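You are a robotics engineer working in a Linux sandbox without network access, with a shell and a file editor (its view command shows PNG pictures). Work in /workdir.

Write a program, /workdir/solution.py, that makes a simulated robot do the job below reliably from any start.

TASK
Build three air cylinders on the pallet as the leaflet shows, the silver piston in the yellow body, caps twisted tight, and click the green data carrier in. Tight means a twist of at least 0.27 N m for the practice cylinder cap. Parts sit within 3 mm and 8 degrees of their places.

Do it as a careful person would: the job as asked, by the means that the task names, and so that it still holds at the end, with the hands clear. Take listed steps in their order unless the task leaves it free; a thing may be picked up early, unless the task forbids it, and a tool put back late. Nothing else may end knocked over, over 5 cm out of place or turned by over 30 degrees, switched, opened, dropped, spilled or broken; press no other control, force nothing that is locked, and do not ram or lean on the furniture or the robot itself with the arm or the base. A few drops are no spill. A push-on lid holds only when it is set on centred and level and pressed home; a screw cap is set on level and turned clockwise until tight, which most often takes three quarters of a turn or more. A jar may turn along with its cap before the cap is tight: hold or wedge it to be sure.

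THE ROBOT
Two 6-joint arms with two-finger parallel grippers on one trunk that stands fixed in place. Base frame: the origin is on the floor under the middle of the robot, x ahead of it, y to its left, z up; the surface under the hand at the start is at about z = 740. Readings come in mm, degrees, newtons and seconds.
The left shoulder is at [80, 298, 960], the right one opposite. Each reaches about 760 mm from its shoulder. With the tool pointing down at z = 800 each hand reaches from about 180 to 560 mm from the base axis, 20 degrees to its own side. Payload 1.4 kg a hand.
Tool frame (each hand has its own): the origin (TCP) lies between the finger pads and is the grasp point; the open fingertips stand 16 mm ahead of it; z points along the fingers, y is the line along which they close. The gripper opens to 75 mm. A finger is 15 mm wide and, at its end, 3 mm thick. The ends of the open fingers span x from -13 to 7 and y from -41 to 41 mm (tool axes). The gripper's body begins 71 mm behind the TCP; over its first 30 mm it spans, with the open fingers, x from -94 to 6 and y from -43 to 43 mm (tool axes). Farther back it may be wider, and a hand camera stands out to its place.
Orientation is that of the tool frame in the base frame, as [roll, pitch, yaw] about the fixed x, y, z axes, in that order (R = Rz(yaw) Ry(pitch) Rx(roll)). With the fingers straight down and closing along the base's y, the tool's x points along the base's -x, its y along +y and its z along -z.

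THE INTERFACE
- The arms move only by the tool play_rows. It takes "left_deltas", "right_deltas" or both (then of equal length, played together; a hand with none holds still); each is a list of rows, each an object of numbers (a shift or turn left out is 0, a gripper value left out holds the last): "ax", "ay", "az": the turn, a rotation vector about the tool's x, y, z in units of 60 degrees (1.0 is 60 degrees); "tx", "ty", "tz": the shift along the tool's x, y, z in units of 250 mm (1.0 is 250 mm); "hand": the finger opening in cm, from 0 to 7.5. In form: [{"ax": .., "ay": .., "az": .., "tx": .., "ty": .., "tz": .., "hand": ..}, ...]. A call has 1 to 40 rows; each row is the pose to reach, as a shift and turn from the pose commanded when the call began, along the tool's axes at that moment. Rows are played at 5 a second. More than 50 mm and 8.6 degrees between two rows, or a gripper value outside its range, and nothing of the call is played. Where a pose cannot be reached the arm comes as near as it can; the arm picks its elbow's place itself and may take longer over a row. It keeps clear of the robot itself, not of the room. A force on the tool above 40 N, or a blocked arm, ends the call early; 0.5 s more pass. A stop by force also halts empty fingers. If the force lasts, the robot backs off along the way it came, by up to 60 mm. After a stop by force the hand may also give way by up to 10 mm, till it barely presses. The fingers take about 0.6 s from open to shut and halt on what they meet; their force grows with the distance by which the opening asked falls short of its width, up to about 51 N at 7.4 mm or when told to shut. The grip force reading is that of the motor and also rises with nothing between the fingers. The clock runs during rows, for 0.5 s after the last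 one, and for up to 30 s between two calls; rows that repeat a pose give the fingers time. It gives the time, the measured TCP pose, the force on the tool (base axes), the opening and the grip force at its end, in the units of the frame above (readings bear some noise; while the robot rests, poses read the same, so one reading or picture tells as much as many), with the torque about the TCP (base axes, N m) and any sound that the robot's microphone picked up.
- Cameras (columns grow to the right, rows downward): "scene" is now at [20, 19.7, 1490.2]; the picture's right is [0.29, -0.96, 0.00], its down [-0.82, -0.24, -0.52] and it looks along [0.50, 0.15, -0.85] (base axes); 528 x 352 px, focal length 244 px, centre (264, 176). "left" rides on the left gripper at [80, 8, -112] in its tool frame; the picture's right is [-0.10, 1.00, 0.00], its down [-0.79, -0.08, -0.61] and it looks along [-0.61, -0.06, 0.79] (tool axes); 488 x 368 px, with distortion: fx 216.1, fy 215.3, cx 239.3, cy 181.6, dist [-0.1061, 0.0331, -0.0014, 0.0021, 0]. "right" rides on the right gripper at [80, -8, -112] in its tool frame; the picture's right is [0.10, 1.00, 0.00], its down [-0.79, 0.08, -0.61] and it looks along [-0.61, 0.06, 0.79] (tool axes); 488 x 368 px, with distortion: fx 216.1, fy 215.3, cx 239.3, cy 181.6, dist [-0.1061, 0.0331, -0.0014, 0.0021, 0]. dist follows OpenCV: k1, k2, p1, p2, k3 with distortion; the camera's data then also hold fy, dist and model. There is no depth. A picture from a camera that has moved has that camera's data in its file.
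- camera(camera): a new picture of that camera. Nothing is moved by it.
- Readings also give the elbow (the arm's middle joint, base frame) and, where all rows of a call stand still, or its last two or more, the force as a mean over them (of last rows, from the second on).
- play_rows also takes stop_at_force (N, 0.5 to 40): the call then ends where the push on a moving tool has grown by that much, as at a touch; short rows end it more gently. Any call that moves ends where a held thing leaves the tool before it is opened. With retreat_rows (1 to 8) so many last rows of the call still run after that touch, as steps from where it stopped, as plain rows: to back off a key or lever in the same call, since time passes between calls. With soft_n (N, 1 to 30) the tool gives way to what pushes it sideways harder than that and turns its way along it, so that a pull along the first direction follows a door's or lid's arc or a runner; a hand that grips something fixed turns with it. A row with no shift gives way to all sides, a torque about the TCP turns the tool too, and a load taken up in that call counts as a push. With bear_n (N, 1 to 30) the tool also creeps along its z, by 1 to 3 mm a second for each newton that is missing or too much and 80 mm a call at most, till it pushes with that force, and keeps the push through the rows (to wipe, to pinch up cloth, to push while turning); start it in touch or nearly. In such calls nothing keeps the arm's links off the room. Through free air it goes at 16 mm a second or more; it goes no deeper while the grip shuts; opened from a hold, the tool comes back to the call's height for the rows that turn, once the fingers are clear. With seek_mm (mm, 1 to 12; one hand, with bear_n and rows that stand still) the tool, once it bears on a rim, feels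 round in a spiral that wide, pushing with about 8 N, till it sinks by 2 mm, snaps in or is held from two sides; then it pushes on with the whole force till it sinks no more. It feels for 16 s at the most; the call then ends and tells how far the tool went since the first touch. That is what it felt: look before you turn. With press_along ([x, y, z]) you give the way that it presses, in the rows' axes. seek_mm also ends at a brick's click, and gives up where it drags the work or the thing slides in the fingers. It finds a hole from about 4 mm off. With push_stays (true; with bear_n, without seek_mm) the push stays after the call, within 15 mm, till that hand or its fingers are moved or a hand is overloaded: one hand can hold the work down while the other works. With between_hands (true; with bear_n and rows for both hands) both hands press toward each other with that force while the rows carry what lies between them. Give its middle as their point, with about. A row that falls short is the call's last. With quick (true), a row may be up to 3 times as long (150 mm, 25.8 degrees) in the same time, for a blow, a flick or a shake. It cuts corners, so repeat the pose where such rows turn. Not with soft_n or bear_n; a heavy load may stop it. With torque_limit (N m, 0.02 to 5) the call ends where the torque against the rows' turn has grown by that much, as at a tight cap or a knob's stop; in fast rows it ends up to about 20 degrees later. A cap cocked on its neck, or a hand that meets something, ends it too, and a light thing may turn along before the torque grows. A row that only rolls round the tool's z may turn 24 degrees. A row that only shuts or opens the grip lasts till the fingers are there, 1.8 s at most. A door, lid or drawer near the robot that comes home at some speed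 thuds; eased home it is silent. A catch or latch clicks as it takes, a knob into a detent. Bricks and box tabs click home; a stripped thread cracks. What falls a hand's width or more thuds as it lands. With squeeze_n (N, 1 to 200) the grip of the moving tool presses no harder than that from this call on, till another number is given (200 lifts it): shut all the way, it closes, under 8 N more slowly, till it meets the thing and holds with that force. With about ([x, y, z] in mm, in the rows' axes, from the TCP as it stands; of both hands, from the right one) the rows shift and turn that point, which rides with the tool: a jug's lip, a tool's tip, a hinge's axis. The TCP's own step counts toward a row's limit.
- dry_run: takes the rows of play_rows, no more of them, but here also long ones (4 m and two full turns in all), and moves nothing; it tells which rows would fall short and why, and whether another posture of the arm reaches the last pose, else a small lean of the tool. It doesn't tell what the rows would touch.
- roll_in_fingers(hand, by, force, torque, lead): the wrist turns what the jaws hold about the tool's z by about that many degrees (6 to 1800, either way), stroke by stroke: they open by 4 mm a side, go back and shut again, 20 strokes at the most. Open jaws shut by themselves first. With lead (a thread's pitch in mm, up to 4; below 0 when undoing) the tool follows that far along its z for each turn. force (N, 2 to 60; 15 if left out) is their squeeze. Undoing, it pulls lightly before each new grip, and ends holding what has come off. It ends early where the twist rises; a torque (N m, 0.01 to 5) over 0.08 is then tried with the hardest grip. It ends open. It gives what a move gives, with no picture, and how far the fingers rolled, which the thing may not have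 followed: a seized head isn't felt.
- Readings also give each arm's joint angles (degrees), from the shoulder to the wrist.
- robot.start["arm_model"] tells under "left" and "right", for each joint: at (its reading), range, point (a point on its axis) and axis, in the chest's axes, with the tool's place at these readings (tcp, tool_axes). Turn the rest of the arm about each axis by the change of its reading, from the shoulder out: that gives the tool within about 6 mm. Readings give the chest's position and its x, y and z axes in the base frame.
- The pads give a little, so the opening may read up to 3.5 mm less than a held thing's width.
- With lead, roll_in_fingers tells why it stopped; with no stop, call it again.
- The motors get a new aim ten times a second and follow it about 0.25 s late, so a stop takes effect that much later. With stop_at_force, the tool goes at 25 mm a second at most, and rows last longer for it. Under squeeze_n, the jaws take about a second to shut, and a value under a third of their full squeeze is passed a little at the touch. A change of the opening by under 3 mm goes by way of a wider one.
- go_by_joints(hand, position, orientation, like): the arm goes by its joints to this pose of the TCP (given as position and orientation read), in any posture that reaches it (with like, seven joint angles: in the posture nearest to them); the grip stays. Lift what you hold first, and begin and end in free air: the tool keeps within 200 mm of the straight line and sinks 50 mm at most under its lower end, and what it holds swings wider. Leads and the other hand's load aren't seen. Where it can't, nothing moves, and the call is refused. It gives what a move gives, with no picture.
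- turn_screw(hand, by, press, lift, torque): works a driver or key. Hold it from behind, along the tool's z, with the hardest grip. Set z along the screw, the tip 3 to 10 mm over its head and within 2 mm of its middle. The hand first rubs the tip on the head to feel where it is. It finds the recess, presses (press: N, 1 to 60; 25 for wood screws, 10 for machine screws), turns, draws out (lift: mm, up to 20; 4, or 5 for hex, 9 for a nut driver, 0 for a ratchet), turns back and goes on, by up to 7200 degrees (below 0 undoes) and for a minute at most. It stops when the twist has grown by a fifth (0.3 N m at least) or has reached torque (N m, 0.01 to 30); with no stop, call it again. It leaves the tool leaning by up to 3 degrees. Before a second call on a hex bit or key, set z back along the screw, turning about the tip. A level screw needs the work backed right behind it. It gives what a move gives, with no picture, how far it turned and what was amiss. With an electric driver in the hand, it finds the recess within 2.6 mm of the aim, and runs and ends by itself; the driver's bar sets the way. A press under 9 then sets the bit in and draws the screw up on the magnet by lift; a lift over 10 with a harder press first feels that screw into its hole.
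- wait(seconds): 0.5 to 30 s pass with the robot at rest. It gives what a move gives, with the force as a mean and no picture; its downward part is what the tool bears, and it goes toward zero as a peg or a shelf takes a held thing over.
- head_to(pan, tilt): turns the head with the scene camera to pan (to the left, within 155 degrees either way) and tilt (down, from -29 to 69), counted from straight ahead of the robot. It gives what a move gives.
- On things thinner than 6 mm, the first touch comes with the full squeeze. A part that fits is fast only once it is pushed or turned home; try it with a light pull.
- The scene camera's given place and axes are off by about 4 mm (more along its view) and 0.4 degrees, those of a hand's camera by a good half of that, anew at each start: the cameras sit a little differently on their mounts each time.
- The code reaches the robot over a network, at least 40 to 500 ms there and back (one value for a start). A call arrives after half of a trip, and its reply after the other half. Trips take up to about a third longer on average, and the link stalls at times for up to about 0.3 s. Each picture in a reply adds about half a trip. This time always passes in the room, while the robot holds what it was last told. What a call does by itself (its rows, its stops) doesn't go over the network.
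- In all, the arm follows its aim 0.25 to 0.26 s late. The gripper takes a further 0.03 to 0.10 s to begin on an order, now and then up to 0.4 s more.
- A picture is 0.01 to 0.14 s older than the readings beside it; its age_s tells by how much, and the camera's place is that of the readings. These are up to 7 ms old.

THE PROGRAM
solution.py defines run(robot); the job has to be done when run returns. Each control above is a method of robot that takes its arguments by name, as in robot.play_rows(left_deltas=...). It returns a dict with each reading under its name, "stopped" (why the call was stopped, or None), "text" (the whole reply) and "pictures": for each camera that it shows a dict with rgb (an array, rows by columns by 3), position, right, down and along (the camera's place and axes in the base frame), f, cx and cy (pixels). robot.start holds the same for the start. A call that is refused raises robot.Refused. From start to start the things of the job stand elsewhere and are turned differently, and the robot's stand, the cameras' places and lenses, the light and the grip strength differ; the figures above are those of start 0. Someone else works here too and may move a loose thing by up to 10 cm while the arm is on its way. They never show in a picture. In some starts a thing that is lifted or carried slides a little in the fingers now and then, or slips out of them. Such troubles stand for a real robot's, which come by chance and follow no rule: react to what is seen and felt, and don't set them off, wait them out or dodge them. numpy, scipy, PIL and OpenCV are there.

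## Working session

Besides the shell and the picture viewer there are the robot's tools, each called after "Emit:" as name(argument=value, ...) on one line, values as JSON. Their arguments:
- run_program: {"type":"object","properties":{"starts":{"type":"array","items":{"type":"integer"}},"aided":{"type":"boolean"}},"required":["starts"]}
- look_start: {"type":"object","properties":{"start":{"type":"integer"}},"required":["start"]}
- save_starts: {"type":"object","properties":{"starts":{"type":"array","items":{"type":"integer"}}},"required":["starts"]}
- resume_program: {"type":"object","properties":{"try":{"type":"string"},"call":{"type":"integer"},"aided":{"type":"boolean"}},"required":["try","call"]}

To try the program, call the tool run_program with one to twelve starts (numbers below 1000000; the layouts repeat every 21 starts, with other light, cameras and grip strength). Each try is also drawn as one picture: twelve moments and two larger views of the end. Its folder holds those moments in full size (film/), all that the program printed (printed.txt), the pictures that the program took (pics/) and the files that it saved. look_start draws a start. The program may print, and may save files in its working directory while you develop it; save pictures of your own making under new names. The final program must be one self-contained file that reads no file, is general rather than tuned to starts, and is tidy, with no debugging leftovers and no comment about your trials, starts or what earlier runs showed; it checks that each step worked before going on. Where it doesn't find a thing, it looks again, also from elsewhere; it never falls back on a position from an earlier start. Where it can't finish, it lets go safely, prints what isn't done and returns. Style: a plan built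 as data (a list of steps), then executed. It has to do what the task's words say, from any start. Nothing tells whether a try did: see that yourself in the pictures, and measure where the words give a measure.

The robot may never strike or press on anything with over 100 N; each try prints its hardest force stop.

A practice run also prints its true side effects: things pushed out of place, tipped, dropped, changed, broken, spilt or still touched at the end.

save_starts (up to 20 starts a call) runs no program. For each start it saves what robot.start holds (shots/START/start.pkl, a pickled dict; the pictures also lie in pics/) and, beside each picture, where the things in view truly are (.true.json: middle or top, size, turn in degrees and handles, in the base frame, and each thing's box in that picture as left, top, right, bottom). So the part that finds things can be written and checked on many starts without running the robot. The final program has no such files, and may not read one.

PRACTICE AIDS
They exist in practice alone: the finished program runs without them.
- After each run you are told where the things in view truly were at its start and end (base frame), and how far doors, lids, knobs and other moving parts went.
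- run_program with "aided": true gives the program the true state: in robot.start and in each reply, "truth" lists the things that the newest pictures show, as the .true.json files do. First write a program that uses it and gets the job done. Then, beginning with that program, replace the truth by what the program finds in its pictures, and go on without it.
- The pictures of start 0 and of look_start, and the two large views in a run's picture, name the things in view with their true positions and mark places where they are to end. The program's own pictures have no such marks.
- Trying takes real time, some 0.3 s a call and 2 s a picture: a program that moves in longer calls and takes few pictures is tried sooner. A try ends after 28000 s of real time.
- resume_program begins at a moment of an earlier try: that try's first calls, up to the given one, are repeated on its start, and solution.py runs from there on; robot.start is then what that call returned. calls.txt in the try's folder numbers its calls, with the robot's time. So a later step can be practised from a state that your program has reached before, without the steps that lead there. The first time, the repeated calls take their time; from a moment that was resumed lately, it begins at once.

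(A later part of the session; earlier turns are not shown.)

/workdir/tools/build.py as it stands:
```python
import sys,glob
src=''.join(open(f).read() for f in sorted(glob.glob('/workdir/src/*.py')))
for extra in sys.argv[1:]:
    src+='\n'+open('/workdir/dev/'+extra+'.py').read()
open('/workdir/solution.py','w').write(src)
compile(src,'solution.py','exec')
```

```bash
cd /workdir; cat src/g_ways.py dev/trace.py tools/rp.py tools/ed.py tmp/h1.py
```

```text
# ---------------------------------------------------------------- ways to hold a part

TIP = np.array([0.0, 0.0, 17.0])
TILTS = np.arange(-10, 46, 5) * DEG
OFFSETS = np.arange(-90, 91, 15) * DEG
TILT_RANGE = -30 * DEG, 45 * DEG
RIGHTS_ITSELF = 28 * DEG


def hand_points(opening):
    """Points on the fingers, the gripper's body and the camera, and the room that each wants."""
    sections = [(17, -6, 6, 3), (7, -13, 8, 3.5), (-5, -20, 9, 4), (-22, -32, 10, 9.5), (-40, -45, 11, 15), (-66, -62, 12, 22)]
    fingers = [(x, side * (opening / 2 + y), z) for z, back, front, thickness in sections
               for x in np.linspace(back, front, 4) for y in (0, thickness) for side in (1, -1)]
    blocks = [(x, y, z) for x, z, half in [(x, -71, 46) for x in range(-94, 13, 15)] + [(-94, -101, 46), (-94, -150, 50)]
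              + [(45, -100, 37), (70, -100, 37), (97, -99, 37), (111, -117, 37)] for y in np.linspace(-half, half, 7)]
    return np.array(fingers + blocks), np.r_[np.zeros(len(fingers)), np.full(len(blocks), 7.0)]


def opening_for(part):
    return min(part.shape.width + 22, 72)


def stands(axes):
    return lean_of(axes[:, 2]) < 40 * DEG


def tip_for(shape, place, axes, tool):
    """Where the fingertips go to hold a part, standing or lying, when the tool has the given axes."""
    axis, along = axes[:, 2], tool[:, 2]
    middle = place + axis * shape.hold
    if stands(axes):
        return middle + 4 * (along - axis * (along @ axis))
    height = middle[2] - place[2] - (shape.hull @ axes[2]).min()
    return middle + along * min((height - 3.5 - 6 * norm(along[:2])) / -along[2], 7)


def upright_tilt(axis):
    """The tilt of the hand at which a part stands upright whose axis is given in the tool's axes."""
    return np.arctan2(-axis[0], -axis[2])


@dataclass
class Way:
    """How a hand comes to a part, and how awkward that is."""
    cost: float
    arm: Arm
    yaw: float
    tilt: float

    @property
    def axes(self):
        return tool_axes(self.yaw, self.tilt)


def cheapest(ways):
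    return min((way for way in ways if way and way.cost < np.inf), key=lambda way: way.cost, default=None)


def best_way(arm, part, tip_at, tilt, yaws, obstacles):
    """The best of some yaws for a hand whose tips are to be at tip_at(axes); None if none will do."""
    points, wanted = hand_points(opening_for(part))
    frames = np.array([tool_axes(yaw, tilt) for yaw in yaws])
    origins = np.array([tip_at(axes) - axes @ TIP for axes in frames])
    points = points @ frames.transpose(0, 2, 1) + origins[:, None]
    near = [thing for thing in obstacles if isinstance(thing.shape, Leaflet) or norm(thing.pose()[0] - origins[0]) < 320]
    room = (np.min([points[..., 2] - TABLE] + [thing.gap(points) for thing in near], axis=0) - wanted).min(1)
    costs = (abs(wrap(yaws - arm.heading(origins[0]))) / (40 * DEG) + np.maximum(10 - room, 0) / 2
             + 0.3 * ((tilt - 8 * DEG) / (12 * DEG)) ** 2)
    for best in [k for k in np.argsort(costs) if room[k] > 2][:4]:
        q, reached = arm.solve(origins[best], frames[best])
        if reached and arm.strain(q) < np.inf:
            q, reached = arm.joints_for(origins[best], frames[best], q)
            if reached and arm.strain(q) < np.inf:
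                return Way(costs[best] + arm.strain(q), arm, yaws[best], tilt)
    return None


@dataclass
class Seat:
    """The place for a part's foot, in the axes of its host. The opening's rim lies above it, and the
    part is let go of when its foot is depth under the rim."""
    host: Thing
    spot: np.ndarray
    rim: float
    depth: float

    def place(self, above=0.0):
        place, axes = self.host.pose()
        return place + axes @ self.spot + above * UP


class Planner:
    """Chooses arms, yaws and tilts that reach and keep clear of what the world holds."""

    def __init__(self, world):
        self.world = world

    def obstacles(self, *but):
        return [thing for thing in self.world.things if thing not in but and not thing.holder
                and (thing.sightings > 0.7 or thing.handled or thing in self.world.fixtures)]

    def taking(self, arm, part, tilt):
        place, axes = part.pose()
        yaws = arm.heading(place) + OFFSETS if stands(axes) else np.arctan2(axes[1, 2], axes[0, 2]) + np.array([0, np.pi])
        return best_way(arm, part, lambda tool: tip_for(part.shape, place, axes, tool), tilt, yaws, self.obstacles(part))

    def putting(self, arm, part, tilt, seat):
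        place = seat.place(seat.rim - seat.depth)
        return best_way(arm, part, lambda tool: tip_for(part.shape, place, np.eye(3), tool), tilt,
                        arm.heading(place) + OFFSETS, self.obstacles(part, seat.host))

    def setting_down(self, arm, part, tilt):
        """A free spot on the table between the arms, and the way to it."""
        spots = np.mgrid[290:426:15, -180:181:20, TABLE:TABLE + 1].reshape(3, -1).T
        obstacles = self.obstacles(part)
        room = np.min([thing.gap(spots + 3 * UP) for thing in obstacles], axis=0) - part.shape.radius
        wish = (320, 120 * arm.side) if tilt < -15 * DEG else (360, 0)
        costs = np.maximum(55 - room, 0) * 5 + norm(spots[:, :2] - wish)
        for best in [k for k in np.argsort(costs) if room[k] > 20][:25]:
            way = best_way(arm, part, lambda tool: spots[best] + 8 * UP, tilt, arm.heading(spots[best]) + OFFSETS[4:-4], obstacles)
            if way:
                return spots[best], way
        raise Trouble("there is no free spot on the table")

    def toward(self, part, seat):
        """The way to take a part so that it can go straight to its seat, or else be stood up or handed on."""
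        arms, axes = self.world.arms, part.pose()[1]
        if stands(axes):
            ways = [way for arm in arms for tilt in TILTS if (way := self.taking(arm, part, tilt))]
            through = [Way(way.cost + onward.cost, way.arm, way.yaw, way.tilt) for way in ways
                       if (onward := self.putting(way.arm, part, way.tilt, seat))]
            best = cheapest(through) or cheapest(ways)
        else:
            ways = [way for arm in arms for tilt in np.arange(-30, 46, 5) * DEG if (way := self.taking(arm, part, tilt))]
            best = cheapest(way for way in ways if self.rights(part, way.axes.T @ axes[:, 2])) or cheapest(ways)
        if best is None:
            raise Trouble(f"no hand can take the {part.name}")
        return best

    @staticmethod
    def rights(part, axis):
        """Whether a part held with this axis can be set down so that it comes to stand."""
        tilts = [upright_tilt(axis * sign) for sign in ((1, -1) if part.name == "spring" else (1,))]
        return any(abs(tilt - np.clip(tilt, *TILT_RANGE)) < RIGHTS_ITSELF for tilt in tilts)
import pickle, time, traceback, functools, sys
np.set_printoptions(legacy='1.25',precision=1,suppress=True,linewidth=220)
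NM={'practice pallet':'pallet','cylinder shell board':'shell board','piston and spring board':'piston board','practice cylinder cap':'cap','data carrier':'carrier','practice spring':'spring'}
def short(n): return NM.get(n,n.replace('practice ','').replace('cylinder ',''))
class Logged:
    def __init__(s,robot,save=False):
        s.r=robot; s.start=robot.start; s.Refused=robot.Refused; s.log=[('start',{},robot.start)]; s.truth=[]; s.save=save
    def __getattr__(s,name):
        def call(**kw):
            try: r=getattr(s.r,name)(**kw)
            except s.Refused as e:
                s.log.append((name,kw,('refused',str(e)))); print('  #%d REFUSED'%len(s.log),e); raise
            s.log.append((name,kw,dict(r,text='',pictures={k:dict(p,rgb=None) for k,p in r.get('pictures',{}).items()})))
            if name=='camera': s.truth=r.get('truth',[])
            if r.get('heard'): print('  #%d heard'%(len(s.log)-1),r['heard'])
            return r
        return call
G={}
def say(*a): print('  #%d'%(len(G['L'].log)-1),*a)
def true_of(th):
    T=G['L'].truth; n=th.name.replace('cylinder','body'); c=[t for t in T if short(t['name'])==n]
    if not c: return 'no truth'
    m=th.pose()[0]+th.pose()[1][:,2]*(15 if 'cyl' in th.name else th.shape.top/2); t=min(c,key=lambda t:norm(t['centre']-m))
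    return 'true %s z%s tilt %s yaw %s est-true %s'%(t['centre'][:2],t['foot_top_z'],t['tilt'],t['yaw'],m-t['centre'])
def wrapm(cls,name,before=None,after=None):
    f=getattr(cls,name)
    @functools.wraps(f)
    def g(*a,**k):
        if before: before(*a,**k)
        r=f(*a,**k)
        if after: after(r,*a,**k)
        return r
    setattr(cls,name,g)
def W_(w): return '%s yaw%+.0f tilt%.0f c%.1f'%(w.arm.name[0],wrap(w.yaw)/DEG,w.tilt/DEG,w.cost)
_match=match
def match(view,thing,others=()):
    G['fit']=f=_match(view,thing,others); return f
def fit_(): f=G['fit']; return 'none' if f is None else 'q%.2f n%d s%.0f %s'%(f.quality,f.count,f.surprise,f.twist[:3])
def tr_(r,w,v,th,*a):
    G.setdefault('q',[]).append((len(G['L'].log)-1,th.name,bool(th.holder),r,fit_()))
    if not r: say('NOT tracked',th.name,'held' if th.holder else '',fit_(),true_of(th) if hasattr(th.shape,'hold') else '')
wrapm(World,'track',after=tr_)
wrapm(World,'find_fixture',lambda w,v,th:G.update(was=th.pose()[0]),lambda r,w,v,th:say('find_fixture',th.name,th.known,th.pose()[0]) if th.name!='leaflet' and norm(th.pose()[0]-G['was'])>5 else 0)
wrapm(Hands,'take',lambda h,p,w,*a:say('take',p.name,p.middle(),W_(w),'lean %.0f'%(lean_of(p.pose()[1][:,2])/DEG)),lambda r,h,p,w,*a:say('  held',p.local_pose()[0],'w',w.arm.width,fit_(),true_of(p)))
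wrapm(Hands,'set_aside',after=lambda r,h,p:say('set aside',p.name,p.middle()))
wrapm(Hands,'lead_in',lambda h,p,s,w:say('lead_in',W_(w)),lambda r,h,p,s,w:say('  foot',p.pose()[0]-s.place()))
_cs=Hands.check_seated
def cs(h,a,p,s):
    try: _cs(h,a,p,s)
    finally: say('  seated',h.note,true_of(p))
Hands.check_seated=cs
def th_(r,w,v,p):
    d=p.local_pose()[0]-G['before']
    if norm(d)>1.5: say('  SLID',p.name,d,fit_(),true_of(p))
wrapm(World,'track_held',lambda w,v,p:G.update(before=p.local_pose()[0]),th_)
wrapm(Hands,'survey',after=lambda r,h:say('survey',[(p.name,tuple(p.middle()[:2].round().astype(int).tolist()),round(float(p.sightings),1))+(() if stands(p.pose()[1]) else ('LYING',)) for p in h.world.loose()]))
wrapm(Job,'hand_over',after=lambda r,j,a,c:say('handed over',c.local_pose()[0],c.holder.width))
wrapm(Job,'from_above',after=lambda r,j,a,c,*k:say('from above',(a.at(TIP)-c.pose()[0])@c.pose()[1],a.width,true_of(c)))
wrapm(Job,'twist',after=lambda r,j,a,c:say('twist',' '.join('%d:%.2f'%t[:2] for t in j.trace),'w',j.trace[-1][2],r[1]))
for n in {s[0] for s in PLAN}: wrapm(Job,n,lambda j,*a,n=n:print('#%d'%(len(G['L'].log)-1),n,*a,'cpu %.0f'%time.process_time()))
_run=run
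def run(robot):
    G['L']=L=Logged(robot); t=time.process_time()
    try: _run(L)
    except Exception: print(traceback.format_exc())
    finally:
        pickle.dump(L.log,open('log.pkl','wb')); pickle.dump(G.get('q'),open('q.pkl','wb')); print('calls',len(L.log),'pictures',sum(l[0]=='camera' for l in L.log),'cpu',round(time.process_time()-t))
"""replay: python tools/rp.py RUN [hookfile]; runs src (or the run's own copy) against the log"""
import sys,pickle,glob,os
run_dir=glob.glob('/workdir/runs/%s*'%sys.argv[1])[0]
LOG=pickle.load(open(run_dir+'/log.pkl','rb'))
import cv2
_P=sorted(glob.glob(run_dir+'/pics/*.png'),key=lambda f:int(os.path.basename(f).split('_')[0]))[3:]
PIC=dict(zip([i for i,l in enumerate(LOG) if l[0]=='camera'],_P))
def picture(i):
    n=LOG[i][1]['camera']; p=LOG[i][2]['pictures'][n]; assert n in PIC[i]
    return dict(p,rgb=cv2.imread(PIC[i])[...,::-1].copy()) if p['rgb'] is None else p
own=run_dir+'/solution.py'
src=open(own).read() if os.path.exists(own) and not os.environ.get('NEW') else ''.join(open(f).read() for f in sorted(glob.glob('/workdir/src/*.py')))+open('/workdir/dev/trace.py').read()
os.chdir('/workdir/tmp')
exec(compile(src,'solution.py','exec'))
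sys.path.insert(0,'/workdir/tools')
from sheet import sheet
class End(BaseException): pass
class Rep:
    class Refused(Exception): pass
    def __init__(s): s.start=LOG[0][2]; s.i=0; s.stop=len(LOG)-1
    def __getattr__(s,name):
        def call(**kw):
            s.i+=1
            if s.i>s.stop or LOG[s.i][0]!=name: print('replay ends at',s.i); raise End()
            r=LOG[s.i][2]
            if isinstance(r,tuple): raise s.Refused(r[1])
            return dict(r,pictures={kw['camera']:picture(s.i)}) if name=='camera' else r
        return call
R=Rep()
def overlay(view,things,others=(),k=3):
    im=cv2.resize(view.rgb,None,fx=k,fy=k,interpolation=cv2.INTER_CUBIC)
    for t in things:
        p,a,_=view.relative(t)
        if p[2]<20: continue
        e=visible_edges(view,t,p,a,others)
        if len(e.points)==0: continue
        for u in e.in_picture(view,p,a)[0]:
            if sample(view.hidden,u[None])[0]<.1: cv2.circle(im,tuple(int(v) for v in (u+.5)*k),1,(255,0,255),-1)
    return im[::-1,::-1]
def go():
    try: _run(G.setdefault('L',Logged(R)))
    except End: pass
if len(sys.argv)>2: exec(open('/workdir/'+sys.argv[2]).read())
else: go()
class Ed:
    def __init__(s,name):
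        import glob; s.p=glob.glob('/workdir/src/'+name+'*')[0] if '/' not in name else name; s.s=open(s.p).read()
    def rep(s,a,b,n=1):
        assert s.s.count(a)>=1,('missing',a); assert n==0 or s.s.count(a)==n,('count',s.s.count(a),a); s.s=s.s.replace(a,b); return s
    def between(s,a,b,new):
        i=s.s.index(a); j=s.s.index(b,i+1) if b else len(s.s); s.s=s.s[:i]+new+s.s[j:]; return s
    def save(s): open(s.p,'w').write(s.s)
ims=[];lab=[]
def cs(r,h,a,p,s):
    v=S['v']; c=v.project(s.place(s.rim)[None])[0]; ims.append(cv2.getRectSubPix(v.rgb,(100,100),(float(c[0]),float(c[1])))[::-1,::-1]); lab.append(p.name[:8])
S={}
wrapm(World,'look',after=lambda v,w,a:S.update(v=v))
wrapm(Hands,'check_seated',after=cs)
R.stop=550
go()
sheet(ims[3:],5,'a%s.png'%run_dir[-2:],scale=3,labels=lab[3:])
```

```bash
cd /workdir; python tools/build.py trace
```

```text
(no output)
```

Emit:
run_program(starts=[69,70,72,73,74,75,76,77,78,79], aided=true)

```text
start 69: the program ran to its end; ended at 366 s after 249 calls; force stops 0; side effects: none; picture: runs/031_start69/film.png
truly, at the start (base frame, mm): practice pallet middle [532.0, 77.0, 754.0], turned 4.0 degrees; red practice cylinder body middle [509.0, 191.0, 755.0], turned 12.0 degrees; black practice piston middle [442.0, -163.0, 754.0], turned 178.0 degrees; practice spring middle [430.0, -99.0, 750.0], turned 91.0 degrees; yellow practice cylinder body middle [616.0, 495.0, 755.0], turned 13.0 degrees; practice spring middle [443.0, -250.0, 750.0], turned 69.0 degrees; white practice cylinder body middle [417.0, 254.0, 755.0], turned -3.0 degrees; black practice piston middle [418.0, -123.0, 754.0], turned -20.0 degrees; practice spring middle [433.0, -294.0, 750.0], turned -1.0 degrees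; practice cylinder cap middle [602.0, 411.0, 768.0], turned -90.0 degrees; practice cylinder cap middle [602.0, 335.0, 768.0], turned -90.0 degrees; practice cylinder cap middle [602.0, 259.0, 768.0], turned -90.0 degrees; data carrier middle [674.0, -214.0, 750.0], turned 75.0 degrees; cylinder shell board middle [560.0, 335.0, 753.0], turned -90.0 degrees
truly, at the end (base frame, mm): practice pallet middle [532.0, 77.0, 754.0], turned 4.0 degrees; red practice cylinder body middle [457.0, 86.0, 777.0], turned 56.0 degrees; black practice piston middle [457.0, 85.0, 779.0], turned -156.0 degrees; yellow practice cylinder body middle [531.0, 90.0, 777.0], turned -31.0 degrees; silver practice piston middle [596.0, -291.0, 754.0], turned -66.0 degrees; white practice cylinder body middle [604.0, 96.0, 777.0], turned -32.0 degrees; black practice piston middle [418.0, -123.0, 754.0], turned -20.0 degrees; practice cylinder cap middle [602.0, 411.0, 768.0], turned -90.0 degrees; practice cylinder cap middle [602.0, 335.0, 768.0], turned -90.0 degrees; practice cylinder cap middle [602.0, 259.0, 768.0], turned -90.0 degrees; data carrier middle [674.0, -214.0, 750.0], turned 75.0 degrees; piston and spring board middle [560.0, -155.0, 747.0], turned -90.0 degrees; cylinder shell board middle [560.0, 335.0, 753.0], turned -90.0 degrees; air cylinder leaflet middle [812.0, 70.0, 873.0], turned -95.0 degrees
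take red body [505.4 190.9 755. ] l yaw-74 tilt10 c1.5 lean 0
  #69   held [ 3.1  0.  30.2] w 46.9 q0.71 n54 s2 [ 0.1 -0.2 -0.7] true [506.0, 191.0] z[800.0, 831.0] tilt 1 yaw 12.0 est-true [-3.2  0.6 -0. ]
  #69 lead_in l yaw-29 tilt10 c0.0
  #96   foot [ 2.1 -1.3  6.5]
  #100   seated [(0.85, 139, 0), (0.85, 140, 2)] true [457.0, 86.0] z[762.0, 792.0] tilt 0 yaw 56.0 est-true [-2.9 -0.4 -0. ]
#100 set_body yellow cpu 41
  #105 take yellow body [610.8 495.4 755. ] l yaw+20 tilt30 c2.5 lean 0
  #123   held [ 9.3  0.  27.6] w 46.9 q0.69 n16 s0 [ 0.4 -0.   0.1] true [615.0, 495.0] z[802.0, 832.0] tilt 1 yaw 13.0 est-true [-4.5  0.7  0.7]
  #123 lead_in l yaw-24 tilt29 c0.9
  #143   foot [-1.1  0.1  0.7]
  #147   seated [(0.9, 138, 0), (0.9, 138, 2)] true [531.0, 90.0] z[762.0, 792.0] tilt 0 yaw -31.0 est-true [-3.   0.4 -0. ]
#147 set_body white cpu 47
  #155 take white body [413.7 253.8 755. ] l yaw-7 tilt30 c2.5 lean 0
  #157 NOT tracked white body  q0.13 n97 s0 [-0.2  0.1  0.1] true [442.0, 347.0] z[740.0, 770.0] tilt 0 yaw -4.0 est-true [-28.3 -93.2   0. ]
set_body white - the white body is not where it was
#160 set_body white cpu 52
  #170 take white body [438.5 347.5 755. ] l yaw+7 tilt30 c2.5 lean 0
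  #183   held [ 7.5 -0.  28.5] w 46.9 q0.67 n118 s0 [ 0.2  0.3 -0. ] true [439.0, 347.0] z[805.0, 836.0] tilt 1 yaw -4.0 est-true [-3.8  0.1 -0.4]
  #183 lead_in l yaw-21 tilt29 c1.8
  #200   foot [ 0.8 -0.   7.4]
  #204   seated [(0.72, 138, 0), (0.73, 138, 3)] true [604.0, 96.0] z[762.0, 792.0] tilt 0 yaw -32.0 est-true [-2.2  0.1 -0. ]
#204 put_inside black piston red cpu 66
  #211 take black piston [ 439.8 -162.4  753.5] r yaw+20 tilt25 c1.5 lean 0
  #222   held [ 7.1  0.1 30. ] w 8.2 q0.83 n174 s0 [0.1 0.  0.1] true [439.0, -163.0] z[805.0, 833.0] tilt 1 yaw 179.0 est-true [-1.1  1.3 -0.6]
  #222 lead_in r yaw+44 tilt24 c1.1
  #237   foot [-0.5 -0.6 17.1]
  #241   seated [(0.54, 20, 1), (0.54, 20, 6)] true [457.0, 85.0] z[766.0, 793.0] tilt 0 yaw -156.0 est-true [-3.1  0.6  0.5]
#241 put_inside silver piston yellow cpu 74
put_inside silver piston yellow - no hand can take the silver piston
#243 put_inside silver piston yellow cpu 74
put_inside silver piston yellow - no hand can take the silver piston
#245 put_inside silver piston yellow cpu 74
put_inside silver piston yellow - no hand can take the silver piston
#247 put_inside silver piston yellow cpu 74
put_inside silver piston yellow - no hand can take the silver piston
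calls 250 pictures 58 cpu 74

start 70: the program ran to its end; ended at 549 s after 386 calls; force stops 0; side effects: none; picture: runs/031_start70/film.png
truly, at the start (base frame, mm): practice pallet middle [370.0, 96.0, 754.0], turned 177.0 degrees; red practice cylinder body middle [366.0, 298.0, 755.0], turned 46.0 degrees; black practice piston middle [616.0, 50.0, 754.0], turned -87.0 degrees; practice spring middle [378.0, -106.0, 750.0], turned 88.0 degrees; yellow practice cylinder body middle [648.0, 431.0, 755.0], turned -134.0 degrees; silver practice piston middle [515.0, 69.0, 754.0], turned 172.0 degrees; white practice cylinder body middle [595.0, 528.0, 755.0], turned -100.0 degrees; black practice piston middle [401.0, -148.0, 754.0], turned -48.0 degrees; practice spring middle [419.0, -41.0, 750.0], turned 151.0 degrees; practice cylinder cap middle [554.0, 452.0, 768.0], turned -91.0 degrees; practice cylinder cap middle [553.0, 376.0, 768.0], turned -91.0 degrees; practice cylinder cap middle [551.0, 300.0, 768.0], turned -91.0 degrees; data carrier middle [563.0, 130.0, 750.0], turned -112.0 degrees; piston and spring board middle [510.0, -105.0, 747.0], turned -90.0 degrees; cylinder shell board middle [511.0, 377.0, 753.0], turned -91.0 degrees
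truly, at the end (base frame, mm): practice pallet middle [370.0, 96.0, 754.0], turned 177.0 degrees; red practice cylinder body middle [443.0, 77.0, 777.0], turned 16.0 degrees; practice spring middle [441.0, 78.0, 781.0], turned 94.0 degrees; yellow practice cylinder body middle [369.0, 82.0, 777.0], turned 178.0 degrees; silver practice piston middle [370.0, 81.0, 779.0], turned 162.0 degrees; practice spring middle [613.0, 198.0, 750.0], turned -172.0 degrees; white practice cylinder body middle [295.0, 86.0, 777.0], turned 180.0 degrees; black practice piston middle [443.0, 78.0, 779.0], turned -29.0 degrees; practice spring middle [419.0, -41.0, 750.0], turned 151.0 degrees; practice cylinder cap middle [551.0, 300.0, 768.0], turned -91.0 degrees; data carrier middle [563.0, 130.0, 750.0], turned -112.0 degrees; piston and spring board middle [510.0, -105.0, 747.0], turned -90.0 degrees; air cylinder leaflet middle [784.0, 156.0, 873.0], turned -90.0 degrees; cylinder shell board middle [511.0, 377.0, 753.0], turned -91.0 degrees
0.1]
  #179   seated [(0.75, 138, 1), (0.75, 138, 3)] true [295.0, 86.0] z[762.0, 792.0] tilt 0 yaw 179.0 est-true [ 0.2 -0.3 -0.1]
#179 put_inside black piston red cpu 56
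  #185 take black piston [ 403.2 -146.9  753.5] r yaw+24 tilt25 c1.2 lean 0
  #195   held [ 7.2  0.  30.1] w 8.4 q0.82 n156 s1 [-0.4  0.1 -0.2] true [401.0, -147.0] z[811.0, 838.0] tilt 0 yaw -48.0 est-true [3.2 1.  0.2]
  #195 lead_in r yaw+45 tilt24 c0.5
  #208   foot [-1.7 -1.4 15. ]
  #212   seated [(0.65, 20, 0), (0.68, 19, 6)] true [443.0, 78.0] z[766.0, 793.0] tilt 0 yaw -29.0 est-true [0.3 0.8 0.4]
#212 put_inside silver piston yellow cpu 60
  #218 take silver piston [515.2  70.3 753.5] l yaw-27 tilt15 c0.5 lean 0
  #236   held [ 5.8  0.  31. ] w 8.1 none true [511.0, 71.0] z[800.0, 828.0] tilt 1 yaw 173.0 est-true [ 1.6  0.8 -1. ]
  #236 lead_in l yaw-35 tilt14 c0.1
  #247   foot [-3.7  2.5 14.7]
  #251   seated [(0.66, 37, 0), (0.64, 38, 4)] true [370.0, 81.0] z[766.0, 793.0] tilt 0 yaw 162.0 est-true [-0.9  0.9  0.3]
#251 put_inside black piston white cpu 65
  #256 take black piston [616.2  52.2 753.5] l yaw-39 tilt35 c4.9 lean 0
  #279   held [12.3 -0.1 25.8] w 8.1 none true [613.0, 52.0] z[798.0, 827.0] tilt 2 yaw -87.0 est-true [ 0.6  1.4 -0.2]
  #279 lead_in l yaw-42 tilt35 c1.6
  #299   foot [-3.1  2.4 13.4]
  #303   seated [(0.72, 16, 0), (0.72, 16, 6)] true [295.0, 86.0] z[766.0, 793.0] tilt 0 yaw -90.0 est-true [-0.1 -0.1  0.4]
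#303 put_inside spring red cpu 69
  #309 take spring [ 379.3 -105.6  750. ] r yaw+0 tilt35 c5.6 lean 90
  #321   held [8.7 0.  7.3] w 18.6 q0.74 n203 s1 [-0.4  0.1 -0.3] true [377.0, -106.0] z[804.0, 832.0] tilt 90 yaw 90.0 est-true [1.3 0.6 0.3]
  #331 set aside spring [ 317.6 -122.1  750. ]
  #338 take spring [ 321.6 -117.8  750. ] l yaw-58 tilt10 c0.5 lean 0
  #357   held [ 3.8  0.  29.3] w 18.6 none true [319.0, -116.0] z[802.0, 823.0] tilt 1 yaw 66.0 est-true [ 1.1 -0.4 -0.5]
  #357 lead_in l yaw-30 tilt8 c0.0
  #374   foot [-3.3  1.5 14.7]
  #378   seated [(0.65, 20, 1), (0.68, 24, 3), (array([-0.5,  2.2,  8.3]), 1.8867672023494677)] true [441.0, 78.0] z[770.0, 791.0] tilt 0 yaw 94.0 est-true [1.2 2.9 7.3]
put_inside spring red - the spring rests on the rim
#380 put_inside spring red cpu 85
put_inside spring red - no hand can take the spring
#382 put_inside spring red cpu 85
put_inside spring red - no hand can take the spring
#384 put_inside spring red cpu 85
put_inside spring red - no hand can take the spring
calls 387 pictures 87 cpu 85

start 72: the program ran to its end; ended at 278 s after 124 calls; force stops 0; side effects: none; picture: runs/031_start72/film.png
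truly, at the start (base frame, mm): practice pallet middle [419.0, 70.0, 754.0], turned 2.0 degrees; red practice cylinder body middle [650.0, 338.0, 755.0], turned 4.0 degrees; black practice piston middle [413.0, -269.0, 754.0], turned 46.0 degrees; practice spring middle [378.0, -34.0, 750.0], turned -33.0 degrees; yellow practice cylinder body middle [379.0, 232.0, 755.0], turned -159.0 degrees; silver practice piston middle [632.0, -158.0, 754.0], turned -6.0 degrees; practice spring middle [612.0, -195.0, 750.0], turned 4.0 degrees; white practice cylinder body middle [597.0, 163.0, 755.0], turned 91.0 degrees; black practice piston middle [612.0, -57.0, 754.0], turned -90.0 degrees; practice cylinder cap middle [560.0, 410.0, 768.0], turned -89.0 degrees; practice cylinder cap middle [561.0, 334.0, 768.0], turned -89.0 degrees; practice cylinder cap middle [562.0, 258.0, 768.0], turned -89.0 degrees; data carrier middle [391.0, -74.0, 750.0], turned 168.0 degrees; piston and spring board middle [510.0, -155.0, 747.0], turned -90.0 degrees; cylinder shell board middle [519.0, 333.0, 753.0], turned -89.0 degrees
truly, at the end (base frame, mm): practice pallet middle [419.0, 70.0, 754.0], turned 2.0 degrees; red practice cylinder body middle [662.0, 332.0, 755.0], turned -11.0 degrees; black practice piston middle [413.0, -269.0, 754.0], turned 46.0 degrees; yellow practice cylinder body middle [379.0, 232.0, 755.0], turned -159.0 degrees; silver practice piston middle [632.0, -158.0, 754.0], turned -6.0 degrees; practice spring middle [612.0, -195.0, 750.0], turned 4.0 degrees; white practice cylinder body middle [597.0, 163.0, 755.0], turned 91.0 degrees; black practice piston middle [612.0, -57.0, 754.0], turned -90.0 degrees; practice spring middle [577.0,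 -284.0, 750.0], turned 165.0 degrees; practice cylinder cap middle [560.0, 410.0, 768.0], turned -89.0 degrees; practice cylinder cap middle [561.0, 334.0, 768.0], turned -89.0 degrees; practice cylinder cap middle [562.0, 258.0, 768.0], turned -89.0 degrees; data carrier middle [391.0, -74.0, 750.0], turned 168.0 degrees; cylinder shell board middle [519.0, 333.0, 753.0], turned -89.0 degrees; air cylinder leaflet middle [740.0, 85.0, 873.0], turned -90.0 degrees; notebook middle [770.0, 765.0, 746.0], turned -84.0 degrees
#0 look_around cpu 1
  #4 find_fixture pallet True [410.3  74.2 740. ]
  #4 find_fixture piston board True [ 499.7 -151.5  740. ]
  #4 find_fixture shell board True [516.1 337.3 740. ]
  #10 find_fixture shell board True [510.3 347.3 740. ]
  #53 survey [('yellow body', (380, 232), 6.2), ('black piston', (414, -270), 6.1), ('carrier', (392, -75), 5.6), ('spring', (612, -196), 5.0), ('spring', (578, -284), 4.2), ('spring', (378, -36), 3.9), ('cap', (549, 410), 3.5), ('black piston', (613, -58), 3.4), ('cap', (556, 326), 2.7), ('silver piston', (633, -160), 1.3), ('white body', (579, 151), 0.9), ('red body', (641, 328), 0.8), ('cap', (552, 245), 0.7), ('silver piston', (598, 148), 0.6), ('white body', (598, 161), 0.4), ('silver piston', (629, 80), 0.3), ('red body', (607, 354), 0.2)]
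#53 set_body red cpu 52
  #57 NOT tracked red body  q0.42 n95 s4 [ 0.5 -4.9  1.2] true [650.0, 338.0] z[740.0, 770.0] tilt 0 yaw 4.0 est-true [-16.4  -1.1   0. ]
  #58 take red body [633.6 336.9 755. ] l yaw-26 tilt30 c4.7 lean 0
set_body red - the fingers shut to 0 mm, which is not the part's width
#80 set_body red cpu 62
  #90 NOT tracked red body  q0.58 n138 s39 [ 0.2 -6.4 13.9] true [662.0, 332.0] z[740.0, 770.0] tilt 0 yaw -11.0 est-true [-10.7  -6.1   0. ]
  #93 take red body [651.3 325.9 755. ] l yaw-57 tilt45 c14.2 lean 0
  #95 NOT tracked red body  q0.60 n71 s27 [ 10.5 -11.5   7.1] true [662.0, 332.0] z[740.0, 770.0] tilt 0 yaw -11.0 est-true [-10.7  -6.1   0. ]
set_body red - the red body is not where it was
#99 set_body red cpu 81
  #102 NOT tracked red body  q0.78 n148 s32 [ -0.4 -10.6  19.5] true [662.0, 332.0] z[740.0, 770.0] tilt 0 yaw -11.0 est-true [-5.4  6.5  0. ]
  #105 take red body [656.6 338.5 755. ] l yaw+19 tilt35 c5.3 lean 0
  #107 NOT tracked red body  q0.73 n144 s48 [-18.8  -9.    9. ] true [662.0, 332.0] z[740.0, 770.0] tilt 0 yaw -11.0 est-true [-5.4  6.5  0. ]
set_body red - the red body is not where it was
#111 set_body red cpu 89
  #115 NOT tracked red body  q0.70 n156 s46 [-0.2 -6.8 15.9] true [662.0, 332.0] z[740.0, 770.0] tilt 0 yaw -11.0 est-true [-10.8  -5.4   0. ]
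  #118 take red body [651.2 326.6 755. ] l yaw-57 tilt45 c12.6 lean 0
  #120 NOT tracked red body  q0.73 n157 s34 [ 10.8 -12.9  11.8] true [662.0, 332.0] z[740.0, 770.0] tilt 0 yaw -11.0 est-true [-10.8  -5.4   0. ]
set_body red - the red body is not where it was
calls 125 pictures 29 cpu 99

start 73: the program ran to its end; ended at 674 s after 426 calls; force stops 0; side effects: none; picture: runs/031_start73/film.png
truly, at the start (base frame, mm): practice pallet middle [490.0, 137.0, 754.0], turned -96.0 degrees; red practice cylinder body middle [370.0, 250.0, 755.0], turned 58.0 degrees; black practice piston middle [449.0, -258.0, 754.0], turned 142.0 degrees; practice spring middle [372.0, -189.0, 750.0], turned 148.0 degrees; yellow practice cylinder body middle [411.0, 545.0, 755.0], turned -164.0 degrees; silver practice piston middle [404.0, -95.0, 754.0], turned -96.0 degrees; white practice cylinder body middle [404.0, 376.0, 755.0], turned 132.0 degrees; black practice piston middle [609.0, -192.0, 754.0], turned 5.0 degrees; practice spring middle [363.0, -52.0, 750.0], turned -7.0 degrees; practice cylinder cap middle [558.0, 495.0, 768.0], turned -90.0 degrees; practice cylinder cap middle [558.0, 419.0, 768.0], turned -90.0 degrees; practice cylinder cap middle [558.0, 343.0, 768.0], turned -90.0 degrees; piston and spring board middle [510.0, -105.0, 747.0], turned -90.0 degrees; cylinder shell board middle [516.0, 419.0, 753.0], turned -90.0 degrees
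truly, at the end (base frame, mm): practice pallet middle [490.0, 137.0, 754.0], turned -96.0 degrees; red practice cylinder body middle [511.0, 209.0, 777.0], turned 55.0 degrees; black practice piston middle [510.0, 209.0, 779.0], turned -125.0 degrees; practice spring middle [515.0, 129.0, 800.0], turned -169.0 degrees; yellow practice cylinder body middle [503.0, 135.0, 777.0], turned 170.0 degrees; silver practice piston middle [504.0, 136.0, 779.0], turned -70.0 degrees; practice spring middle [530.0, -228.0, 750.0], turned -121.0 degrees; white practice cylinder body middle [495.0, 62.0, 777.0], turned 106.0 degrees; black practice piston middle [496.0, 62.0, 779.0], turned 55.0 degrees; practice spring middle [509.0, 209.0, 781.0], turned 31.0 degrees; practice cylinder cap middle [558.0, 495.0, 768.0], turned -90.0 degrees; practice cylinder cap middle [558.0, 419.0, 768.0], turned -90.0 degrees; practice cylinder cap middle [558.0, 343.0, 768.0], turned -90.0 degrees; data carrier middle [615.0, 110.0, 750.0], turned 122.0 degrees; cylinder shell board middle [516.0, 419.0, 753.0], turned -90.0 degrees; piston and spring board middle [510.0, -105.0, 747.0], turned -90.0 degrees
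] z[766.0, 793.0] tilt 0 yaw -124.0 est-true [-1.   0.   0.5]
  #244   seated [(0.38, 25, 2), (0.44, 26, 6)] true [511.0, 209.0] z[766.0, 793.0] tilt 0 yaw -124.0 est-true [-1.   0.   0.5]
#244 put_inside silver piston yellow cpu 60
  #248 take silver piston [402.  -95.2 753.5] l yaw-34 tilt20 c1.3 lean 0
  #270   held [ 3.7  0.  26.9] w 8.4 none true [402.0, -92.0] z[800.0, 828.0] tilt 1 yaw -96.0 est-true [-1.2 -0.3 -0.9]
  #270 lead_in l yaw-20 tilt20 c0.3
  #285   foot [-0.6  0.4 22.1]
  #289   seated [(0.65, 36, 1), (0.67, 35, 5)] true [504.0, 136.0] z[766.0, 793.0] tilt 0 yaw -70.0 est-true [-2.6 -0.7  0.4]
#289 put_inside black piston white cpu 69
  #295 take black piston [ 605.7 -192.5  753.5] r yaw-4 tilt25 c3.6 lean 0
  #305   held [ 6.3  0.  30. ] w 8.2 q0.90 n44 s2 [-0.6  0.7  0.1] true [605.0, -193.0] z[797.0, 826.0] tilt 1 yaw 6.0 est-true [-2.  -0.4 -0.3]
  #305 lead_in r yaw+40 tilt24 c1.7
  #322   foot [-0.7  0.6 23.8]
  #326   seated [(0.72, 20, 0), (0.74, 20, 5)] true [496.0, 62.0] z[766.0, 793.0] tilt 0 yaw 55.0 est-true [-2.7 -0.2  0.5]
#326 put_inside spring red cpu 73
  #331 take spring [360.6 -51.4 750. ] l yaw-49 tilt10 c0.1 lean 0
  #341   held [ 3.  -0.  28.1] w 18.8 none true [361.0, -48.0] z[803.0, 824.0] tilt 1 yaw -8.0 est-true [-2.6  0.1 -0.2]
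  #341 lead_in l yaw-11 tilt10 c0.0
  #364   foot [-4.4  0.9 12.4]
  #368   seated [(0.71, 17, 3), (0.66, 22, 3)] true [509.0, 209.0] z[770.0, 791.0] tilt 0 yaw 31.0 est-true [ 0.1  0.2 -1.1]
#368 put_inside spring yellow cpu 81
  #373 take spring [ 367.2 -186.5  750. ] l yaw-58 tilt30 c3.3 lean 0
  #393   held [ 2.8 -0.  21.8] w 18.8 q0.82 n153 s2 [-1.2 -0.5  0.2] true [371.0, -185.0] z[798.0, 819.0] tilt 2 yaw 148.0 est-true [-4.5  0.8  0.2]
  #393 lead_in l yaw-20 tilt29 c0.9
  #400   SLID spring [11.   0.1  2. ] q0.62 n25 s21 [ -1.  -10.   -5.2] true [504.0, 135.0] z[801.0, 821.0] tilt 0 yaw -174.0 est-true [-11.1   4.5  -6.7]
  #414   foot [-2.   0.2 16.8]
  #418   seated [(0.54, 15, 0), (0.56, 23, 6), (array([1.8, 4.2, 9.9]), 2.1827559248195)] true [515.0, 129.0] z[784.0, 815.0] tilt 26 yaw -169.0 est-true [-12.1  10.7 -10.3]
put_inside spring yellow - the spring rests on the rim
#420 put_inside spring yellow cpu 85
put_inside spring yellow - no hand can take the spring
#422 put_inside spring yellow cpu 85
put_inside spring yellow - no hand can take the spring
#424 put_inside spring yellow cpu 85
put_inside spring yellow - no hand can take the spring
calls 427 pictures 94 cpu 85

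start 74: the program ran to its end; ended at 294 s after 221 calls; force stops 0; side effects: none; picture: runs/031_start74/film.png
truly, at the start (base frame, mm): practice pallet middle [490.0, 185.0, 754.0], turned -90.0 degrees; red practice cylinder body middle [384.0, 449.0, 755.0], turned 10.0 degrees; black practice piston middle [647.0, -86.0, 754.0], turned -40.0 degrees; practice spring middle [606.0, 137.0, 750.0], turned 132.0 degrees; yellow practice cylinder body middle [390.0, 523.0, 755.0], turned -22.0 degrees; silver practice piston middle [517.0, -195.0, 754.0], turned -27.0 degrees; practice spring middle [426.0, -190.0, 750.0], turned 129.0 degrees; white practice cylinder body middle [376.0, 208.0, 755.0], turned 142.0 degrees; black practice piston middle [372.0, 79.0, 754.0], turned -142.0 degrees; practice spring middle [420.0, -11.0, 750.0], turned -11.0 degrees; practice cylinder cap middle [552.0, 511.0, 768.0], turned -90.0 degrees; practice cylinder cap middle [552.0, 435.0, 768.0], turned -90.0 degrees; practice cylinder cap middle [552.0, 359.0, 768.0], turned -90.0 degrees; data carrier middle [599.0, 195.0, 750.0], turned -130.0 degrees; piston and spring board middle [510.0, -55.0, 747.0], turned -90.0 degrees; cylinder shell board middle [510.0, 435.0, 753.0], turned -90.0 degrees
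truly, at the end (base frame, mm): practice pallet middle [490.0, 185.0, 754.0], turned -90.0 degrees; red practice cylinder body middle [503.0, 259.0, 777.0], turned -21.0 degrees; black practice piston middle [647.0, -86.0, 754.0], turned -40.0 degrees; practice spring middle [606.0, 137.0, 750.0], turned 132.0 degrees; yellow practice cylinder body middle [504.0, 186.0, 777.0], turned -81.0 degrees; silver practice piston middle [517.0, -195.0, 754.0], turned -27.0 degrees; practice spring middle [426.0, -190.0, 750.0], turned 129.0 degrees; white practice cylinder body middle [504.0, 112.0, 777.0], turned 136.0 degrees; black practice piston middle [503.0, 259.0, 779.0], turned -111.0 degrees; practice cylinder cap middle [552.0, 511.0, 768.0], turned -90.0 degrees; practice cylinder cap middle [552.0, 435.0, 768.0], turned -90.0 degrees; practice cylinder cap middle [552.0, 359.0, 768.0], turned -90.0 degrees; data carrier middle [599.0, 195.0, 750.0], turned -130.0 degrees; cylinder shell board middle [510.0, 435.0, 753.0], turned -90.0 degrees; air cylinder leaflet middle [763.0, 238.0, 873.0], turned -83.0 degrees; piston and spring board middle [510.0, -55.0, 747.0], turned -90.0 degrees
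e [384.0, 448.0] z[807.0, 837.0] tilt 0 yaw 10.0 est-true [-12.3  -1.7   0.6]
  #68 lead_in l yaw-6 tilt14 c0.1
  #78   foot [-0.6 -0.6  3.8]
  #82   seated [(0.93, 139, 0), (0.93, 141, 2)] true [503.0, 259.0] z[762.0, 792.0] tilt 0 yaw -21.0 est-true [-9.7 -1.6  0. ]
#82 set_body yellow cpu 42
  #91 take yellow body [321.4 552.6 755. ] l yaw+44 tilt5 c0.1 lean 0
  #102   held [ 0.6 -0.  30.7] w 47.1 q0.83 n124 s2 [ 0.8 -0.4 -0.1] true [333.0, 554.0] z[804.0, 835.0] tilt 0 yaw -23.0 est-true [-13.2  -1.6  -0.3]
  #102 lead_in l yaw-15 tilt4 c0.1
  #117   foot [-0.7  0.5  4.2]
  #121   seated [(0.9, 139, 1), (0.9, 139, 2)] true [504.0, 186.0] z[762.0, 792.0] tilt 0 yaw -81.0 est-true [-9.5 -2.1 -0. ]
#121 set_body white cpu 49
  #126 take white body [365.7 205.8 755. ] l yaw-17 tilt10 c0.0 lean 0
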